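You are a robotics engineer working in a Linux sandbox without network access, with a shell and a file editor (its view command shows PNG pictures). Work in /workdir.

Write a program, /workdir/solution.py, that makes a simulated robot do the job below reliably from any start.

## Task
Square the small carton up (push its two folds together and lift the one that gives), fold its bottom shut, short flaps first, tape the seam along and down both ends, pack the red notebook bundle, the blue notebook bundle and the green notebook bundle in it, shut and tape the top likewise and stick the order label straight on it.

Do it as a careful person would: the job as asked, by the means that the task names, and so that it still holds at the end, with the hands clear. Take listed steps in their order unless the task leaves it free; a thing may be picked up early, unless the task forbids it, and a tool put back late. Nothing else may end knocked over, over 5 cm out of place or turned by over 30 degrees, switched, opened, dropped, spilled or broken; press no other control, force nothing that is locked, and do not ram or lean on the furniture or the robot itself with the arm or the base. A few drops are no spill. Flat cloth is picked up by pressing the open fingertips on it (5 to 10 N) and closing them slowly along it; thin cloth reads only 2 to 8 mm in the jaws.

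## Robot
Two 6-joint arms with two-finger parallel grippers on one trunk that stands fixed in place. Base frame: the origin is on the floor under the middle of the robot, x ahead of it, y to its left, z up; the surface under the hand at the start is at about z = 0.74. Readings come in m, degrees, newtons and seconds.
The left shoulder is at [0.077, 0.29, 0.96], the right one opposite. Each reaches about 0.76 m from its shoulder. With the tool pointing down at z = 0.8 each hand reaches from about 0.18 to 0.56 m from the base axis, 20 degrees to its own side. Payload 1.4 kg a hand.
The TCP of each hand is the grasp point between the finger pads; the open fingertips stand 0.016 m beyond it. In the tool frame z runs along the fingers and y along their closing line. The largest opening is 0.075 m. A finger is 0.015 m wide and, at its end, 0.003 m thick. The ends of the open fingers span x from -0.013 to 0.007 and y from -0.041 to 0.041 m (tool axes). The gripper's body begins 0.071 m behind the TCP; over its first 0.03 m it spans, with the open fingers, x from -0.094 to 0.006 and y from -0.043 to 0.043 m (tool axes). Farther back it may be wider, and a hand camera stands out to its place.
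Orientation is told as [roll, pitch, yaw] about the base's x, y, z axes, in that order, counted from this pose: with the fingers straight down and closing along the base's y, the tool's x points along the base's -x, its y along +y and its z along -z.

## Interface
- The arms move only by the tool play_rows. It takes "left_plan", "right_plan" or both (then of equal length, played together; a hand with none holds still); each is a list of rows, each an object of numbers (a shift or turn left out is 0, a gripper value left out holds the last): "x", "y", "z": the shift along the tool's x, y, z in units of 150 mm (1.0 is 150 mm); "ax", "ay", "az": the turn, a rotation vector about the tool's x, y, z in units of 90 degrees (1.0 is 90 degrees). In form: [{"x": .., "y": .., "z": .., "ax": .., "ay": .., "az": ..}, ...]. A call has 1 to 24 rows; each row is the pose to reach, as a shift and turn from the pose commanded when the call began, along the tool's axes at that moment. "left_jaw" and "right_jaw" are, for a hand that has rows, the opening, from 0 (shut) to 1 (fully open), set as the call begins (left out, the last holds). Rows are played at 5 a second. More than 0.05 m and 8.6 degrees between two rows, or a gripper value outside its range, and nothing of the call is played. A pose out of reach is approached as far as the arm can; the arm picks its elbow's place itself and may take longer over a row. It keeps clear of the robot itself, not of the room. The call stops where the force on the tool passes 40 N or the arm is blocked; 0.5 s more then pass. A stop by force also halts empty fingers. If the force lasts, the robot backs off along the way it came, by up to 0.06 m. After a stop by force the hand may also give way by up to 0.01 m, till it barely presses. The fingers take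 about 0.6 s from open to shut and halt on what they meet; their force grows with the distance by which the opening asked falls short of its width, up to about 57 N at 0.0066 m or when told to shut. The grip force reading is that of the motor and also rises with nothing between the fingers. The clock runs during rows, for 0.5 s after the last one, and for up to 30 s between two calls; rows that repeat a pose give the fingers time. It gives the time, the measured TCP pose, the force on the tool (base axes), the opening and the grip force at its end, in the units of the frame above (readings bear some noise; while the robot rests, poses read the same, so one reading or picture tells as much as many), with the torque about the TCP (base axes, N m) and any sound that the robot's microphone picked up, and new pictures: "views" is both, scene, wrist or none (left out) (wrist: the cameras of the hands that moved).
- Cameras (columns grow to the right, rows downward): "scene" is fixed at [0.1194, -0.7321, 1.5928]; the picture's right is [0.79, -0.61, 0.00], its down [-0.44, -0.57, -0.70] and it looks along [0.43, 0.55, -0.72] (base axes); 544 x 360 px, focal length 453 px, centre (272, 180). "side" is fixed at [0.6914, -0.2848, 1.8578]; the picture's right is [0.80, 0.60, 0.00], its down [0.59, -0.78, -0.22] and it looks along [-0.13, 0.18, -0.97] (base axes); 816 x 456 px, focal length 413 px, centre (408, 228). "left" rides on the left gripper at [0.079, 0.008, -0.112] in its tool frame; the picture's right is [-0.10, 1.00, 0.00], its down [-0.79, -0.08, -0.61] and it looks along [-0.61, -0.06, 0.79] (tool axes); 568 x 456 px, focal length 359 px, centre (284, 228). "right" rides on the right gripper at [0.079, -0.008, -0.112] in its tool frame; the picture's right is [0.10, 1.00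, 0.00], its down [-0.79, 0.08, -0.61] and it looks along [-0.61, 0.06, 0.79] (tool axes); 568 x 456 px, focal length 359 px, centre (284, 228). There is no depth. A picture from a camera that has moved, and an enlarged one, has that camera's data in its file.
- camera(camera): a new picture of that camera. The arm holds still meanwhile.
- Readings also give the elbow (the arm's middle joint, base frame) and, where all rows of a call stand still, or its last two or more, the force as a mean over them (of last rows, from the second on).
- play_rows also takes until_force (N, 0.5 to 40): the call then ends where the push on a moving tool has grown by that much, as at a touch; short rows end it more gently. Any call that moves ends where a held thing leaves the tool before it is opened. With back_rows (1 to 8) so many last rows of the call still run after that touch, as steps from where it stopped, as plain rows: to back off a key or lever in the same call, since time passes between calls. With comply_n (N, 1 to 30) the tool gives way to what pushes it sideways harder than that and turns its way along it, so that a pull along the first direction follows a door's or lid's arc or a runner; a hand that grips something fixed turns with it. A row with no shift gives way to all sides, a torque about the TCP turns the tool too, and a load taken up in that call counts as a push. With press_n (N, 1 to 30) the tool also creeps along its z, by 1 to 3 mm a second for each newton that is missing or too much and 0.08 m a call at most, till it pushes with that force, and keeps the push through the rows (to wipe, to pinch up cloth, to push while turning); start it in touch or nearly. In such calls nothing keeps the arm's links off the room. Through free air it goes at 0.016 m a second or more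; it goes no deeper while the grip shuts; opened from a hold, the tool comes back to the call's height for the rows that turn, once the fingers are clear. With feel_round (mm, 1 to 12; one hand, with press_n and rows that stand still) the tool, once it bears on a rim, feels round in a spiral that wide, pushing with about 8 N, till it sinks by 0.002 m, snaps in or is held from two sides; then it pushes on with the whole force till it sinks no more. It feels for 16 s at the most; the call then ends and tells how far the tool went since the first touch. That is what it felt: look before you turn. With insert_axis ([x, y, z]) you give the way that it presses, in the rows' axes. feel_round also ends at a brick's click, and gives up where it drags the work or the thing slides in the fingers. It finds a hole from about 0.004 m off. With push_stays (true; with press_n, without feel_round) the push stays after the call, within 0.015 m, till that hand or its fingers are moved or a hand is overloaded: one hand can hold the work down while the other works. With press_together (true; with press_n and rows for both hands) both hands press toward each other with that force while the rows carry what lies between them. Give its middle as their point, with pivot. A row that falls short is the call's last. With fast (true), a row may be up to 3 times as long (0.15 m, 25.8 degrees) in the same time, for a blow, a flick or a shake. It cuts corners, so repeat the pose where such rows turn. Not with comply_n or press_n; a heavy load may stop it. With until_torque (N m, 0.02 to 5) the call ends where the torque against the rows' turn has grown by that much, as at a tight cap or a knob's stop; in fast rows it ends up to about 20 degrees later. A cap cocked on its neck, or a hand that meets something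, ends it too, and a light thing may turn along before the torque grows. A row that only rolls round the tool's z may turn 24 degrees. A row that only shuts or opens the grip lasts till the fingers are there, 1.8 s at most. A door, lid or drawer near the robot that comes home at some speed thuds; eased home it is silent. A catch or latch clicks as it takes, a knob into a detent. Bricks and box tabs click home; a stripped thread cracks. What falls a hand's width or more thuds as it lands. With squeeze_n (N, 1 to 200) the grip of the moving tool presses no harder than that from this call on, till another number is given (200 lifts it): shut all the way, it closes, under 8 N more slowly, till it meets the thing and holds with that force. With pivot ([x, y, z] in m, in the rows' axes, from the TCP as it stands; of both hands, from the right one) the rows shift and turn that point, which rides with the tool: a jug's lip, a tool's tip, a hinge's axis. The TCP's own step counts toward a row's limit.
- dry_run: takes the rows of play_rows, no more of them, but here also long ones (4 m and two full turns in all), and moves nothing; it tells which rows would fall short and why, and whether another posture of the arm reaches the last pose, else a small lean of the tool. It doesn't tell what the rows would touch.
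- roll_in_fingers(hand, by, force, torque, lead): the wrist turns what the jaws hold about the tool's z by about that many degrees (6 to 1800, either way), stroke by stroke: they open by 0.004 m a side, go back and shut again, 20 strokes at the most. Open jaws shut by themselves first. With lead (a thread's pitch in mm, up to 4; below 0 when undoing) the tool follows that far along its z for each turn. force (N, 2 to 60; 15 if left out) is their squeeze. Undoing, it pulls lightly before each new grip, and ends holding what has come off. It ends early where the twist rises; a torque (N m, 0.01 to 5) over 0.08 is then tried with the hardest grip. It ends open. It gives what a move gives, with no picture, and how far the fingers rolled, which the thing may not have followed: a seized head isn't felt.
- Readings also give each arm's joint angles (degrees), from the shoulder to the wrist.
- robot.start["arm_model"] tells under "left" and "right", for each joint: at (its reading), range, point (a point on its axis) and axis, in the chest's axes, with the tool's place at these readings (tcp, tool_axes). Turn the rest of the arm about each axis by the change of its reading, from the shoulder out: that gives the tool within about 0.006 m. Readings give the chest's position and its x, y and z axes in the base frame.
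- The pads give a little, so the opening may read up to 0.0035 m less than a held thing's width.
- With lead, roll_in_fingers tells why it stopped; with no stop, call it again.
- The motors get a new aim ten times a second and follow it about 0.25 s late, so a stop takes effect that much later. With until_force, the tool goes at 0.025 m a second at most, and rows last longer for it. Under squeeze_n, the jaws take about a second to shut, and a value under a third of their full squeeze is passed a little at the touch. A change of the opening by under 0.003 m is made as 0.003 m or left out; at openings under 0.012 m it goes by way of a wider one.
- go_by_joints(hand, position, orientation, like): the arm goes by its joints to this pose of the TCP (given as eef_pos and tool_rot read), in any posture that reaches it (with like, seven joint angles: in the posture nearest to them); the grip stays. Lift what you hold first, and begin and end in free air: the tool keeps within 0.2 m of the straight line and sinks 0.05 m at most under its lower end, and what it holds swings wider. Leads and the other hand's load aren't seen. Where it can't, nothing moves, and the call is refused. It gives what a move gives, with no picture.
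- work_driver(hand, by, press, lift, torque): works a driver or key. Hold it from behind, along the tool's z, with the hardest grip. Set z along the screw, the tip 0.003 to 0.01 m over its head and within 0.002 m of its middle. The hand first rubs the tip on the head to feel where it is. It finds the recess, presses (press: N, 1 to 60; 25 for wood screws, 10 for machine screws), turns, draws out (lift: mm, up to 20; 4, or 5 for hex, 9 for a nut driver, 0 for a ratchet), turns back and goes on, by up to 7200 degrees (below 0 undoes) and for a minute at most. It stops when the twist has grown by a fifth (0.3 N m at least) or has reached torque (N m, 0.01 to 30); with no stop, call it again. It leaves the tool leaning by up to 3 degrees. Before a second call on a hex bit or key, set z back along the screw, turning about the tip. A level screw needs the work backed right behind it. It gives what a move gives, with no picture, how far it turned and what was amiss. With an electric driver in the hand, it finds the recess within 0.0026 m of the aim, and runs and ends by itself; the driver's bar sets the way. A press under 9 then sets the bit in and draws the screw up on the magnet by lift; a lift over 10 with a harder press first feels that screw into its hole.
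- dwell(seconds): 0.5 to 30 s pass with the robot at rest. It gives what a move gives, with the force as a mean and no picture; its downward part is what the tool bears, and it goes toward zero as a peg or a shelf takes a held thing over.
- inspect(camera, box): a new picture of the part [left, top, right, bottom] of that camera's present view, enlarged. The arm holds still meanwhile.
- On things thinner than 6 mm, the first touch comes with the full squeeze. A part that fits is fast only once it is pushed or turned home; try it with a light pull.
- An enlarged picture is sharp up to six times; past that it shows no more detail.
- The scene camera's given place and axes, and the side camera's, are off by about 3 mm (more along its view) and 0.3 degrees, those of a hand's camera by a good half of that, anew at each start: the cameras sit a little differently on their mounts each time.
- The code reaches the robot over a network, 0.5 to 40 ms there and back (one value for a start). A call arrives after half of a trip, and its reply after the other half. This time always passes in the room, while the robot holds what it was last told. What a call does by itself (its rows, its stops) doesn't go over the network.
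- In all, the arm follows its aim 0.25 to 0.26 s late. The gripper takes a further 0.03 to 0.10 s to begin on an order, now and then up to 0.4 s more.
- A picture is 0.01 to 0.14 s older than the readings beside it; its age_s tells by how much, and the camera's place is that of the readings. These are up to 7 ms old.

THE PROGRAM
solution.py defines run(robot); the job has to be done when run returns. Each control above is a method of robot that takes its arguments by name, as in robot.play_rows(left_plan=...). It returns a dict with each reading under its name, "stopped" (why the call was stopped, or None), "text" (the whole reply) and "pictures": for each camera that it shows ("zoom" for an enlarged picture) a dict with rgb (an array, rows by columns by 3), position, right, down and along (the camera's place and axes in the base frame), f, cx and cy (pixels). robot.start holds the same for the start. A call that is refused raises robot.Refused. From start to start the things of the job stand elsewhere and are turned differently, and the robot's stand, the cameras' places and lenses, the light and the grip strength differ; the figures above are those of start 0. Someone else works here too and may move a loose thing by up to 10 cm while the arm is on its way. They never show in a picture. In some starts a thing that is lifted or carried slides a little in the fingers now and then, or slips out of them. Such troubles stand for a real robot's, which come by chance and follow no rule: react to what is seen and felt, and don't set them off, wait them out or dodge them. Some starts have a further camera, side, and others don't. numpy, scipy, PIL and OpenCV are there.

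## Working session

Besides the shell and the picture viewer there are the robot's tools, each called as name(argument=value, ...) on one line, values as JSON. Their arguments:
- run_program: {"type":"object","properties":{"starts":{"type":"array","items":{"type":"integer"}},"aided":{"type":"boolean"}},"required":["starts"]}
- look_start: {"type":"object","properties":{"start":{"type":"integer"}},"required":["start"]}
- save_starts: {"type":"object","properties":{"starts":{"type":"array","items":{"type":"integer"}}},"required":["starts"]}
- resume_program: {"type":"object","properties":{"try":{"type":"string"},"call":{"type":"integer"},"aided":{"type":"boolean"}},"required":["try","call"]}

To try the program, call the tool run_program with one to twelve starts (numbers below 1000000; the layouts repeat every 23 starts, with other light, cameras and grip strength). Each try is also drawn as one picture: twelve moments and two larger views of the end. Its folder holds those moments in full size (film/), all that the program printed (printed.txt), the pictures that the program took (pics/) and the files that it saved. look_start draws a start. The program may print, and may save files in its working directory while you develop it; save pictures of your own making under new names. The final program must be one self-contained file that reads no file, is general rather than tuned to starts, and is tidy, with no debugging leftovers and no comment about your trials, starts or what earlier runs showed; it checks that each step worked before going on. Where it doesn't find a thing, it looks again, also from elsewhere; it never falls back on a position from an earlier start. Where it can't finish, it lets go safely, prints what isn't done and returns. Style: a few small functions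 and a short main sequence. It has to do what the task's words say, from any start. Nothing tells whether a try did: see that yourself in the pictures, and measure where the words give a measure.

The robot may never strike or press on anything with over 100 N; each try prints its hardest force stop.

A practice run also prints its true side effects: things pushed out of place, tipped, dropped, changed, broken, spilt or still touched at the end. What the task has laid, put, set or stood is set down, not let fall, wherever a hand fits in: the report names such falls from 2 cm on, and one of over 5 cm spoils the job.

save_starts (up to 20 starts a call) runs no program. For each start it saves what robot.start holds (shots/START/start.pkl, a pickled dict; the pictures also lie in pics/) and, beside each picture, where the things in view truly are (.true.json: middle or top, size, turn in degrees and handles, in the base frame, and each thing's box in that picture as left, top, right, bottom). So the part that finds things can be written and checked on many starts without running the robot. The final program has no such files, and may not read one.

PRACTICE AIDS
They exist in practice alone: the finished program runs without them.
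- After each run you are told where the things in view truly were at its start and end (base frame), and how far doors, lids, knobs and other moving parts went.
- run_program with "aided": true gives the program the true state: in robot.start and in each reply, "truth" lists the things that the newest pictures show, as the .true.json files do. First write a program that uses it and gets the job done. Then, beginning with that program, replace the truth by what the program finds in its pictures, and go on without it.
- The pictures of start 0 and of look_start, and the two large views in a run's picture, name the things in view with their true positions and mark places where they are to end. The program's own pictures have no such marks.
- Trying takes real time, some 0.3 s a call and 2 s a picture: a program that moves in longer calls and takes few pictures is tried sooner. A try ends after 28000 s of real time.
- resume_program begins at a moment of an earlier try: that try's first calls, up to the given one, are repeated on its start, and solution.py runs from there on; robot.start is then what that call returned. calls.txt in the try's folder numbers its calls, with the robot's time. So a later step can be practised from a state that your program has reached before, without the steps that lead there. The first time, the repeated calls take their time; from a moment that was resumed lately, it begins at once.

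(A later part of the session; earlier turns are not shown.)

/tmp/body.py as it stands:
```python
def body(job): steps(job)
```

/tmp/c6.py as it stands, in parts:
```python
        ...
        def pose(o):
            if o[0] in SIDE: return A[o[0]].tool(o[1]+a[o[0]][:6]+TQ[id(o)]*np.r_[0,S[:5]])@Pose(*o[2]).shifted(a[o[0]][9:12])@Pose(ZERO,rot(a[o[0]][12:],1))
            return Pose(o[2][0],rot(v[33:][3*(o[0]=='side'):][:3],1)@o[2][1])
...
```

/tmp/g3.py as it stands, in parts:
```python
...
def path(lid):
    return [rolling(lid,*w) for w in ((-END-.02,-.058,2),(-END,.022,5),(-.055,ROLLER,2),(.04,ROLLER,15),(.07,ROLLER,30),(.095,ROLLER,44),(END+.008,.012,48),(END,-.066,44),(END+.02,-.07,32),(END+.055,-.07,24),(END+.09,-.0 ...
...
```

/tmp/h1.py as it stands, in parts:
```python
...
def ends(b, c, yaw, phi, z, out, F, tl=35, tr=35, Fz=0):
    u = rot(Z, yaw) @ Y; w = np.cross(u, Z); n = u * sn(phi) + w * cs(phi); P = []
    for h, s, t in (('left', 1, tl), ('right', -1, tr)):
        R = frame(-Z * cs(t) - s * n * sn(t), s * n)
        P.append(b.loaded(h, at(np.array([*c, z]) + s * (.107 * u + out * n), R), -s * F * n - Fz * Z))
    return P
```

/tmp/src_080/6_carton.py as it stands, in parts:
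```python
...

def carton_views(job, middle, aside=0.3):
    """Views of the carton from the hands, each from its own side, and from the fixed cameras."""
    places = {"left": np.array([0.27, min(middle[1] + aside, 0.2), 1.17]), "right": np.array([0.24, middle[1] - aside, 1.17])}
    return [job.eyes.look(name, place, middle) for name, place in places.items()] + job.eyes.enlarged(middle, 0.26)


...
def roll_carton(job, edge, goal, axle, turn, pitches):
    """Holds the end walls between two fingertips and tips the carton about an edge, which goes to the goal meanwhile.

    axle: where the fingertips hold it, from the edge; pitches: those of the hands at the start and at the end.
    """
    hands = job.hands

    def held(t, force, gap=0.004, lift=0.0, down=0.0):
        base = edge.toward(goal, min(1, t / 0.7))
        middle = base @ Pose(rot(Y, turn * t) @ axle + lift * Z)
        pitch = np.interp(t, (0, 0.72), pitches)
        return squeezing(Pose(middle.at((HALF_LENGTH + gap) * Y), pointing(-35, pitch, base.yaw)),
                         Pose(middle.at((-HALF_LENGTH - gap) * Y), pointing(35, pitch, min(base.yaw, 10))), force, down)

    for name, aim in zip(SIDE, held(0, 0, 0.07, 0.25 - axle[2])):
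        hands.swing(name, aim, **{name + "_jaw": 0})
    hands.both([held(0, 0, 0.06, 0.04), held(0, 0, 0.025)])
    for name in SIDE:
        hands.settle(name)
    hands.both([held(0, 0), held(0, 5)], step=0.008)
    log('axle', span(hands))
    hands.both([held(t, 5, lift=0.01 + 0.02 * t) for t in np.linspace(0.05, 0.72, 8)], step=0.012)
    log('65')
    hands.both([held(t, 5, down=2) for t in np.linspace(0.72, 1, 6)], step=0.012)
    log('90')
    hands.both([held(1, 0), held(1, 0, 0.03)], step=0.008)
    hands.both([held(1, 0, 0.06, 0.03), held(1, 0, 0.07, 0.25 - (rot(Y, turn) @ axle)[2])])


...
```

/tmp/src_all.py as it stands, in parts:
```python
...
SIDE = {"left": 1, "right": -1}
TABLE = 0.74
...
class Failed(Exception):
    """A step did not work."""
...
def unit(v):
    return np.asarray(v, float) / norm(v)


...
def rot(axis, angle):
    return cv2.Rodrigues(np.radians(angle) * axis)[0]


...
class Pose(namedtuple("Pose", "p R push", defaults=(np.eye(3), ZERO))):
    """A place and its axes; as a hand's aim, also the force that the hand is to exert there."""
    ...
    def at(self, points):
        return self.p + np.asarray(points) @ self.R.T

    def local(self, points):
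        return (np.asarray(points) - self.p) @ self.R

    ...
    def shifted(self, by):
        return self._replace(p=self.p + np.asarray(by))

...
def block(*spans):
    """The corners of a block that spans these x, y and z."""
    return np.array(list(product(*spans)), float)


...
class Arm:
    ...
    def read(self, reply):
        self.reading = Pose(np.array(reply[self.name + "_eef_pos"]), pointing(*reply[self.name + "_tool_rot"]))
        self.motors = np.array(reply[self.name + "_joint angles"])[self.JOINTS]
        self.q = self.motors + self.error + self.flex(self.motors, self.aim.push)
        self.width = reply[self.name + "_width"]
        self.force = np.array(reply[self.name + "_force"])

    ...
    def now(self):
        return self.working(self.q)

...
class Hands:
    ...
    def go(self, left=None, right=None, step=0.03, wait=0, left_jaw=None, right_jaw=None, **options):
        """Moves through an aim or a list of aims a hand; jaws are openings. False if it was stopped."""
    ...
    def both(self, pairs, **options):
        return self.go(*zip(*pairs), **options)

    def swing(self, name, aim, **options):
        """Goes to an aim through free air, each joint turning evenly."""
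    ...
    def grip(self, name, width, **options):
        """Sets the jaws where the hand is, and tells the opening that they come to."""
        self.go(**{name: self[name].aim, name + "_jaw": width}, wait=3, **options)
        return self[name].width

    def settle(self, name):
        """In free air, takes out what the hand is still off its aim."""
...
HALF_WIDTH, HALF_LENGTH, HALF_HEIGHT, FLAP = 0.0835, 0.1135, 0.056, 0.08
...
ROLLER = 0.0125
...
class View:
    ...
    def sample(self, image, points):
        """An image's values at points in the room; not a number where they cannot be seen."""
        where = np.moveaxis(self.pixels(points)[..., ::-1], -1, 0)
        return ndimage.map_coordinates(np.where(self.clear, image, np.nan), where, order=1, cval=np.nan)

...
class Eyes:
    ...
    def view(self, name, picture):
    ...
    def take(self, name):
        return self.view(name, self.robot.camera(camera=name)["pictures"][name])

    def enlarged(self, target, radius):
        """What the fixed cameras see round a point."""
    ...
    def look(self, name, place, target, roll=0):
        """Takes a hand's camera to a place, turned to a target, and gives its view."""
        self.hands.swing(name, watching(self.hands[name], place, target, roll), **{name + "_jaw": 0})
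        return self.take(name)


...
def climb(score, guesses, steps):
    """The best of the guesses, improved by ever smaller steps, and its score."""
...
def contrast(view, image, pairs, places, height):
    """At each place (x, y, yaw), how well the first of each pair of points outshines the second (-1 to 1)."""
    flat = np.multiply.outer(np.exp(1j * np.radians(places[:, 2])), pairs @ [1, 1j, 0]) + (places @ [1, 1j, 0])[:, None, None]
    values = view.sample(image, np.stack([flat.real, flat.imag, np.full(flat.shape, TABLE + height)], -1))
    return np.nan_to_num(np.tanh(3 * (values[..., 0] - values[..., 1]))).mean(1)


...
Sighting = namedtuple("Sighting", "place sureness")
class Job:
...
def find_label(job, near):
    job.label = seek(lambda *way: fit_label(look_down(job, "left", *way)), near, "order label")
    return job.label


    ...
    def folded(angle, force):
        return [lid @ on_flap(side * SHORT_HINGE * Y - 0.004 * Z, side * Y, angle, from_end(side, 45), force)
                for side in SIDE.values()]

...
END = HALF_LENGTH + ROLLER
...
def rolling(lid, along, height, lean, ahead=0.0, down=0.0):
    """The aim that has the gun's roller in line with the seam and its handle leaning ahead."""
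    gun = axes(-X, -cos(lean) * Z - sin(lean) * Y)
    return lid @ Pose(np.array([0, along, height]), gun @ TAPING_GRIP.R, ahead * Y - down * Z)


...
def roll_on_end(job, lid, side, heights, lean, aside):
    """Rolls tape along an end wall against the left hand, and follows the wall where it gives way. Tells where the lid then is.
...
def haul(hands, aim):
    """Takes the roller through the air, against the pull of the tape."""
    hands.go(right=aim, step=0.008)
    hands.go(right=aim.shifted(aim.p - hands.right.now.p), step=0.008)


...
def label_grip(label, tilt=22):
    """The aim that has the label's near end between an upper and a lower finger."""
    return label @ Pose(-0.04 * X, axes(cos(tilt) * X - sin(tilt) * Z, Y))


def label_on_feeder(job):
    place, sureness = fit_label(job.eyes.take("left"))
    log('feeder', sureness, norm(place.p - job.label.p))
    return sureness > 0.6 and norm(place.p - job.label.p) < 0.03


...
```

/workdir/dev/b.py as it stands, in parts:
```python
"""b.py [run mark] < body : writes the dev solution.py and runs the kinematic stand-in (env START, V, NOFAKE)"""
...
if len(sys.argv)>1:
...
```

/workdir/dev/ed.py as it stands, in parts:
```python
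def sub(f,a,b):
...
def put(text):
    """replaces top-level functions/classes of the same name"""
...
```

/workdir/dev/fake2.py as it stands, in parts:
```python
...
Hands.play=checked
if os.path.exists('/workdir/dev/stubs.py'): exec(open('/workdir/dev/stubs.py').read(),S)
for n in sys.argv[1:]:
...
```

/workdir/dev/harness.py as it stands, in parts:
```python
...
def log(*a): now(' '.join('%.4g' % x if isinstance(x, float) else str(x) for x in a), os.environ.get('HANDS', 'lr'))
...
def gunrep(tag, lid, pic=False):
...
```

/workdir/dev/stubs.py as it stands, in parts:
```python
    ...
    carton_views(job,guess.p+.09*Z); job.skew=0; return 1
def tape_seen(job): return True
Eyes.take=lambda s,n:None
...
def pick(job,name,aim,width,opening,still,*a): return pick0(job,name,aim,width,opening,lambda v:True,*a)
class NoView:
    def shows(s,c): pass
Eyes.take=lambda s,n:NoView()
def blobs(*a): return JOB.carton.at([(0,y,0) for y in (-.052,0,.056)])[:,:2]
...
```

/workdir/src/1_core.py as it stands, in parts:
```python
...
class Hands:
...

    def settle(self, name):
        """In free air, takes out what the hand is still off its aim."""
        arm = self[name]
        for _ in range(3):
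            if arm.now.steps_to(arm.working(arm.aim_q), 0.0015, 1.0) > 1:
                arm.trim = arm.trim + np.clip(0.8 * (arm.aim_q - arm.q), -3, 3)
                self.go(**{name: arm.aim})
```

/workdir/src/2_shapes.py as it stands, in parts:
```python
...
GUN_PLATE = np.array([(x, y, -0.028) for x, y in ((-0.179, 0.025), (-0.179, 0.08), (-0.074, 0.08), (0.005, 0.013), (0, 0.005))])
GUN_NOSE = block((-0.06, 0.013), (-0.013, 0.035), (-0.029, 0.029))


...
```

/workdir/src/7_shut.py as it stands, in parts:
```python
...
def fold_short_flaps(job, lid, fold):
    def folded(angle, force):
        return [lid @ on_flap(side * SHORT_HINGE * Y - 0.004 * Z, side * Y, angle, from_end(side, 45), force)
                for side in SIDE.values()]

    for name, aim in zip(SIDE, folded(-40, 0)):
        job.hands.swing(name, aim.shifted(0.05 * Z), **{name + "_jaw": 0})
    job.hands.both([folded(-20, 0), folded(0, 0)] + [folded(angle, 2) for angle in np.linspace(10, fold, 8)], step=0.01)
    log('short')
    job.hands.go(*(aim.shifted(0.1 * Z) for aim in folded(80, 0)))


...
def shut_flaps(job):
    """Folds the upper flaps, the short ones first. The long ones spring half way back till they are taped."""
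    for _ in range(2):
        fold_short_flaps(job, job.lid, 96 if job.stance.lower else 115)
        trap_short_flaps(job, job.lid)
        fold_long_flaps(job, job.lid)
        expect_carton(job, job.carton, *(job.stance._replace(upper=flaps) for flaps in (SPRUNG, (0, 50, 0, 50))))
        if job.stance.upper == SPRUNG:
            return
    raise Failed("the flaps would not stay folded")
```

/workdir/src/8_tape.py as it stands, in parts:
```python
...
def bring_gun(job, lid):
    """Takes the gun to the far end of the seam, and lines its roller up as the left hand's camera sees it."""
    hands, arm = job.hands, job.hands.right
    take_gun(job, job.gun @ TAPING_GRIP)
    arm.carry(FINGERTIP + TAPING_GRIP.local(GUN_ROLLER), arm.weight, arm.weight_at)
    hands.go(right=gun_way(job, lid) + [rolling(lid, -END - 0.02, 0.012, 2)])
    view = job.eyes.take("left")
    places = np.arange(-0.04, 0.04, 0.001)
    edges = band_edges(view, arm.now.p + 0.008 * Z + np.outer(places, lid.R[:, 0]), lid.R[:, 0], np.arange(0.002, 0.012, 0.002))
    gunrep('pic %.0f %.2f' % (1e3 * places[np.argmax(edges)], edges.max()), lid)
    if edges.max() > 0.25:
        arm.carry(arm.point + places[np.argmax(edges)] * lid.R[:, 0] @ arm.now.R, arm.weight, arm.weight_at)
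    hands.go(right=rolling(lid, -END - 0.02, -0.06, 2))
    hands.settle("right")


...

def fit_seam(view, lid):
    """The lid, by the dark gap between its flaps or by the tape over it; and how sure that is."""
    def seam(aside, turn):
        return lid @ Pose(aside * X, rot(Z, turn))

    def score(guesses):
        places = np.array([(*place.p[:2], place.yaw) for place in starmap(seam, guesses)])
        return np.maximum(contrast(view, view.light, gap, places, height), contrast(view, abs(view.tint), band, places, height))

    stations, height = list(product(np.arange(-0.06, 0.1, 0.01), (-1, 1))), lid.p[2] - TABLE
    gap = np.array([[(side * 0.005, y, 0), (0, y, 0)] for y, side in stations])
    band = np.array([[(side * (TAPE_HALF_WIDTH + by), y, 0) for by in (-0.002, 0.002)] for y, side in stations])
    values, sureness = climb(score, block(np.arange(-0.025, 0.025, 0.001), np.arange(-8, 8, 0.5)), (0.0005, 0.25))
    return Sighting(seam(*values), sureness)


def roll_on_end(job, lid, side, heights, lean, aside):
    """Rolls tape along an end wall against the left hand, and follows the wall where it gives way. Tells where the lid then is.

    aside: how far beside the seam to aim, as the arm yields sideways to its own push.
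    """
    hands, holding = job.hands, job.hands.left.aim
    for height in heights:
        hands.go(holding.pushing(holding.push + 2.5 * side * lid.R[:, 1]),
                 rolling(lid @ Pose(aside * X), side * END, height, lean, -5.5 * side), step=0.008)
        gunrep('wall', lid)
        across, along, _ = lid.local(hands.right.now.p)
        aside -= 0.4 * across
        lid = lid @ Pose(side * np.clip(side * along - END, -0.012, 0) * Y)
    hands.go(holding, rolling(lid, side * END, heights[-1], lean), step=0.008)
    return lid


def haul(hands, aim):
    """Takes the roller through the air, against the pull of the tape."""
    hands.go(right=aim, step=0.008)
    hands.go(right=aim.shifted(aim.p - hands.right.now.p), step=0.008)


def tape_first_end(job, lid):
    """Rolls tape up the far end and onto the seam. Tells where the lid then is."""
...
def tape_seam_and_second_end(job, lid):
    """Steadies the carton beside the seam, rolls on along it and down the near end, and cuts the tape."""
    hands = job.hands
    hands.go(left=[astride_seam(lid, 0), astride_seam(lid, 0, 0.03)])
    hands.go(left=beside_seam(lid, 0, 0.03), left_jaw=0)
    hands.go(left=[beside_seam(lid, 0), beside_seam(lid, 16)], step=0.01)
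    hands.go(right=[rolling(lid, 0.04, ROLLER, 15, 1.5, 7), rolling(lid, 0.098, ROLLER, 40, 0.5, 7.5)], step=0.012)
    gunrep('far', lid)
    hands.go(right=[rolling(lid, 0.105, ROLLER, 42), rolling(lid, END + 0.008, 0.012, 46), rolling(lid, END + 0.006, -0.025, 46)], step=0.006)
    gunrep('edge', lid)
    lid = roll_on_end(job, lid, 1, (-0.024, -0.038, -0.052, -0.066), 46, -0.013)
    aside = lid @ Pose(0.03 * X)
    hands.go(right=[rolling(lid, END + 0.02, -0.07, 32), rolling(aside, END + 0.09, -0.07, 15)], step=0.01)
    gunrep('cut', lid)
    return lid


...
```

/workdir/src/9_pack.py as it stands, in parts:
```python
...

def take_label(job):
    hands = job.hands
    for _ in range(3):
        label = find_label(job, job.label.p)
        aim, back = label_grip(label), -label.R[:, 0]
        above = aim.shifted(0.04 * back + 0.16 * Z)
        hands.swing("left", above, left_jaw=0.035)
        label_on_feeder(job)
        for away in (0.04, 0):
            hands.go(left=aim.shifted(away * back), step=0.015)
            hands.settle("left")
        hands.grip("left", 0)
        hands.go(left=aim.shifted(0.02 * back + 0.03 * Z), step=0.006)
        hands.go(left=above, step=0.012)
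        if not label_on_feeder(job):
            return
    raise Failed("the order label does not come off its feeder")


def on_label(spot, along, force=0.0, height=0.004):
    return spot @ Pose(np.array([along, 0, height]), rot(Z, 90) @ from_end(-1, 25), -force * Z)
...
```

View /tmp/m.png

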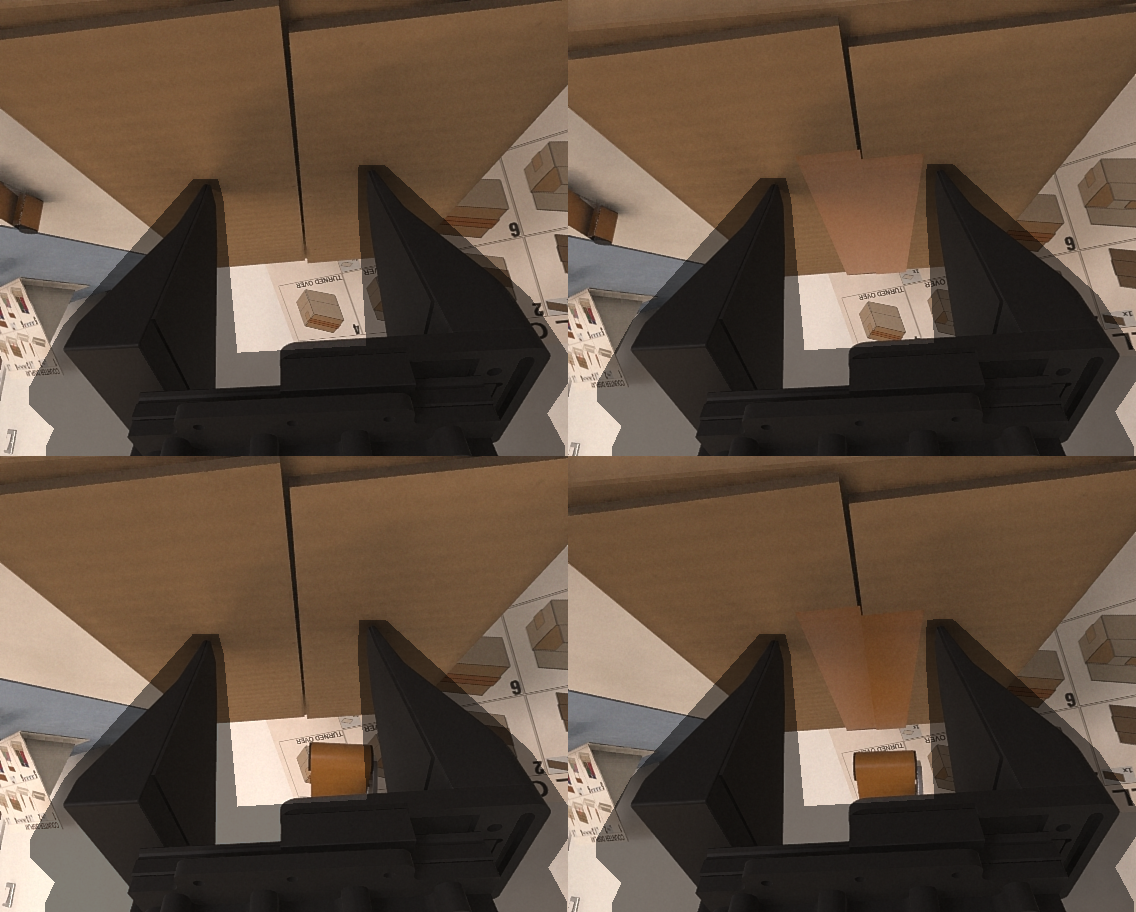

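```bash
cd /workdir && python3 - <<'E'
import sys; sys.path.insert(0,'dev')
from ed import *
put('''
def fit_seam(view, lid):
    """The lid, by the dark gap between its flaps; and how sure that is."""
    def seam(aside, turn):
        return lid @ Pose(aside * X, rot(Z, turn))

    def score(guesses):
        places = np.array([(*place.p[:2], place.yaw) for place in starmap(seam, guesses)])
        return contrast(view, view.light, gap, places, lid.p[2] - TABLE)

    gap = np.array([[(beside, y, 0), (0, y, 0)] for y in np.arange(-0.06, 0.1, 0.01) for beside in (-0.005, 0.005)])
    values, sureness = climb(score, block(np.arange(-0.025, 0.025, 0.001), np.arange(-8, 8, 0.5)), (0.0005, 0.25))
    return Sighting(seam(*values), sureness)


def tape_first_end(job, lid):
    """Rolls tape up the far end and onto the seam. Tells where the lid then is."""
    hands = job.hands
    lid = roll_on_end(job, lid, -1, (-0.062, -0.038, -0.014), 2, -0.009)
    for along in (-0.102, -0.094, -0.086):
        hands.go(right=rolling(lid, -END, -0.008, 2))
        haul(hands, rolling(lid, -END, 0.018, 5))
        haul(hands, rolling(lid, along, 0.016, 8))
        gunrep('over', lid)
        hands.go(right=rolling(lid, along, ROLLER, 8, 0.7, 7), step=0.008)
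        gunrep('land', lid)
        if lid.local(hands.right.now.p)[2] > -0.003:
            hands.go(right=rolling(lid @ Pose(-0.003 * X), -0.06, ROLLER, 2, 1.5, 7), step=0.008)
            gunrep('top', lid)
            return lid
    raise Failed("the tape gun does not get over the carton's edge")


def roll_along_seam(hands, lid):
    """Rolls tape along the seam, and steers against what the roller strays."""
    against = -0.003 * lid.R[:, 0]
    for along, lean in ((-0.02, 7), (0.02, 13), (0.05, 22), (0.078, 34), (0.1, 40)):
        aim = rolling(lid, along, ROLLER, lean, 0.6, 7.2)
        hands.go(right=aim.shifted(against), step=0.01)
        gunrep('mid', lid)
        against = against + 0.5 * (aim.p - hands.right.now.p) * (X + Y)


def tape_seen(job):
    """Whether a band of stronger colour shows all along the seam and down both ends."""
    def band(view, middle, normal):
        card, left, right, more_card = view.sample(abs(view.tint), job.lid.at(middle + np.outer((-0.055, -0.008, 0.008, 0.055), X)))
        facing = unit(job.lid.local(view.pose.p) - middle) @ normal > 0.25
        return np.nan_to_num(min(left, right) - (card + more_card) / 2) * facing

    views = job.views + [view_from_side(job, name, job.lid.at(side * HALF_LENGTH * Y - 0.04 * Z), 0.27) for name, side in SIDE.items()]
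    spots = [(along * Y, Z) for along in np.linspace(-0.1, 0.1, 11)]
    spots += [(HALF_LENGTH * end - depth * Z, end) for end in (-Y, Y) for depth in (0.012, 0.026, 0.04)]
    log('tape', (100 * np.array([max(band(view, *spot) for view in views) for spot in spots])).astype(int), job.hands.heard)
    return all(any(band(view, *spot) > 0.07 for view in views) for spot in spots)


def carton_views(job, middle, aside=0.3):
    return [view_from_side(job, name, middle, aside) for name in SIDE] + job.eyes.enlarged(middle, 0.26)
''')
sub(6,'''def carton_views(''','''def view_from_side(job, name, target, aside):
    """A hand's view of a target from its own side."""
    place = np.array([0.27 if name == "left" else 0.24, min(target[1] + SIDE[name] * aside, 0.2), 1.17])
    return job.eyes.look(name, place, target)


def carton_views(''')
sub(8,'''    hands.go(right=[rolling(lid, 0.04, ROLLER, 15, 1.5, 7), rolling(lid, 0.098, ROLLER, 40, 0.5, 7.5)], step=0.012)
    gunrep('far', lid)
''','''    roll_along_seam(hands, lid)
''')
sub(8,'''    view = job.eyes.take("left")
    places = np.arange(-0.04, 0.04, 0.001)''','''    view = job.eyes.take("left")
    view.clear[:] = True
    places = np.arange(-0.04, 0.04, 0.001)''')
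sub(8,'edges.max() > 0.25','edges.max() > 0.2')
sub(7,'''    job.hands.both([folded(-20, 0), folded(0, 0)] + [folded(angle, 2) for angle in np.linspace(10, fold, 8)], step=0.01)
''','''    job.hands.go(*folded(-20, 0), step=0.015)
    job.hands.settle(*SIDE)
    job.hands.both([folded(0, 0)] + [folded(angle, 3) for angle in np.linspace(10, fold, 8)], step=0.01)
''')
sub(7,'96 if job.stance.lower else 115','93 if job.stance.lower else 112')
sub(1,'''    def settle(self, name):
        """In free air, takes out what the hand is still off its aim."""
        arm = self[name]
        for _ in range(3):
''','''    def settle(self, *names):
        """In free air, takes out what these hands are still off their aims."""
        for name in 3 * names:
            arm = self[name]
''')
s=open('src/6_carton.py').read(); s=s.replace('''    for name in SIDE:
        hands.settle(name)
''','''    hands.settle(*SIDE)
'''); open('src/6_carton.py','w').write(s)
put('''
def take_label(job):
    hands = job.hands
    for _ in range(4):
        label = find_label(job, job.label.p)
        aim, back = label_grip(label), -label.R[:, 0]
        above = aim.shifted(0.04 * back + 0.16 * Z)
        hands.swing("left", above, left_jaw=0.035)
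        if not label_on_feeder(job):
            continue
        for away in (0.04, 0):
            hands.go(left=aim.shifted(away * back), step=0.015)
            hands.settle("left")
        hands.grip("left", 0)
        hands.go(left=aim.shifted(0.02 * back + 0.03 * Z), step=0.006)
        hands.go(left=above, step=0.012)
        if not label_on_feeder(job):
            return
    raise Failed("the order label does not come off its feeder")
''')
E
grep -n 'GUN_NOSE' src/*.py dev/*.py | cut -c1-80; for s in 2 9 14; do START=$s python3 dev/b.py < /tmp/body.py | grep -E 'fake|tape_seen|roll_along|FAIL|short' | cut -c1-200; done
```

```text
src/2_shapes.py:21:GUN_NOSE = block((-0.06, 0.013), (-0.013, 0.035), (-0.029, 0.
dev/fake2.py:64:            g=G.at(np.vstack([GUN_ROLL,GUN_NOSE,GUN_HANDLE]))[:,
fake 2 t=290 FAILED AttributeError("'NoView' object has no attribute 'clear'") ['steps', 'tape_bottom', 'tape', 'bring_gun'] 1464
fake 9 t=309 FAILED AttributeError("'NoView' object has no attribute 'clear'") ['steps', 'tape_bottom', 'tape', 'bring_gun'] 1464
fake 14 t=277 FAILED AttributeError("'NoView' object has no attribute 'clear'") ['steps', 'tape_bottom', 'tape', 'bring_gun'] 1464
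```

```bash
cd /workdir && python3 - <<'E'
import sys; sys.path.insert(0,'dev')
from ed import *
sub(2,'GUN_NOSE = block((-0.06, 0.013), (-0.013, 0.035), (-0.029, 0.029))\n','')
sub('dev/stubs.py','def tape_seen(job): return True','GUN_NOSE = block((-0.06, 0.013), (-0.013, 0.035), (-0.029, 0.029))\ndef tape_seen(job): return [view_from_side(job, name, job.lid.at(side * HALF_LENGTH * Y - 0.04 * Z), 0.27) for name, side in SIDE.items()]')
sub('dev/stubs.py','class NoView:\n','class NoView:\n    clear=np.ones(2)\n')
E
for s in 2 9 14; do START=$s python3 dev/b.py < /tmp/body.py | grep -E 'fake|tape_seen|roll_along|FAIL|short' | cut -c1-200; done
```

```text
fake 2 t=279 FAILED NameError("name 'GUN_NOSE' is not defined") ['steps', 'tape_bottom', 'tape', 'bring_gun', 'go', 'checked'] 64
fake 9 t=297 FAILED NameError("name 'GUN_NOSE' is not defined") ['steps', 'tape_bottom', 'tape', 'bring_gun', 'go', 'checked'] 64
fake 14 t=265 FAILED NameError("name 'GUN_NOSE' is not defined") ['steps', 'tape_bottom', 'tape', 'bring_gun', 'go', 'checked'] 64
```

```bash
cd /workdir && sed -i 's/GUN_ROLL,GUN_NOSE,/GUN_ROLL,block((-0.06, 0.013), (-0.013, 0.035), (-0.029, 0.029)),/' dev/fake2.py; grep -n GUN_NOSE dev/fake2.py | cut -c1-50; for s in 2 9 14; do START=$s python3 dev/b.py < /tmp/body.py | grep -E 'fake|tape_seen|roll_along|FAIL|short' | cut -c1-200; done
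```

```text
fake 2 t=841
fake 9 t=866
fake 14 t=820
```

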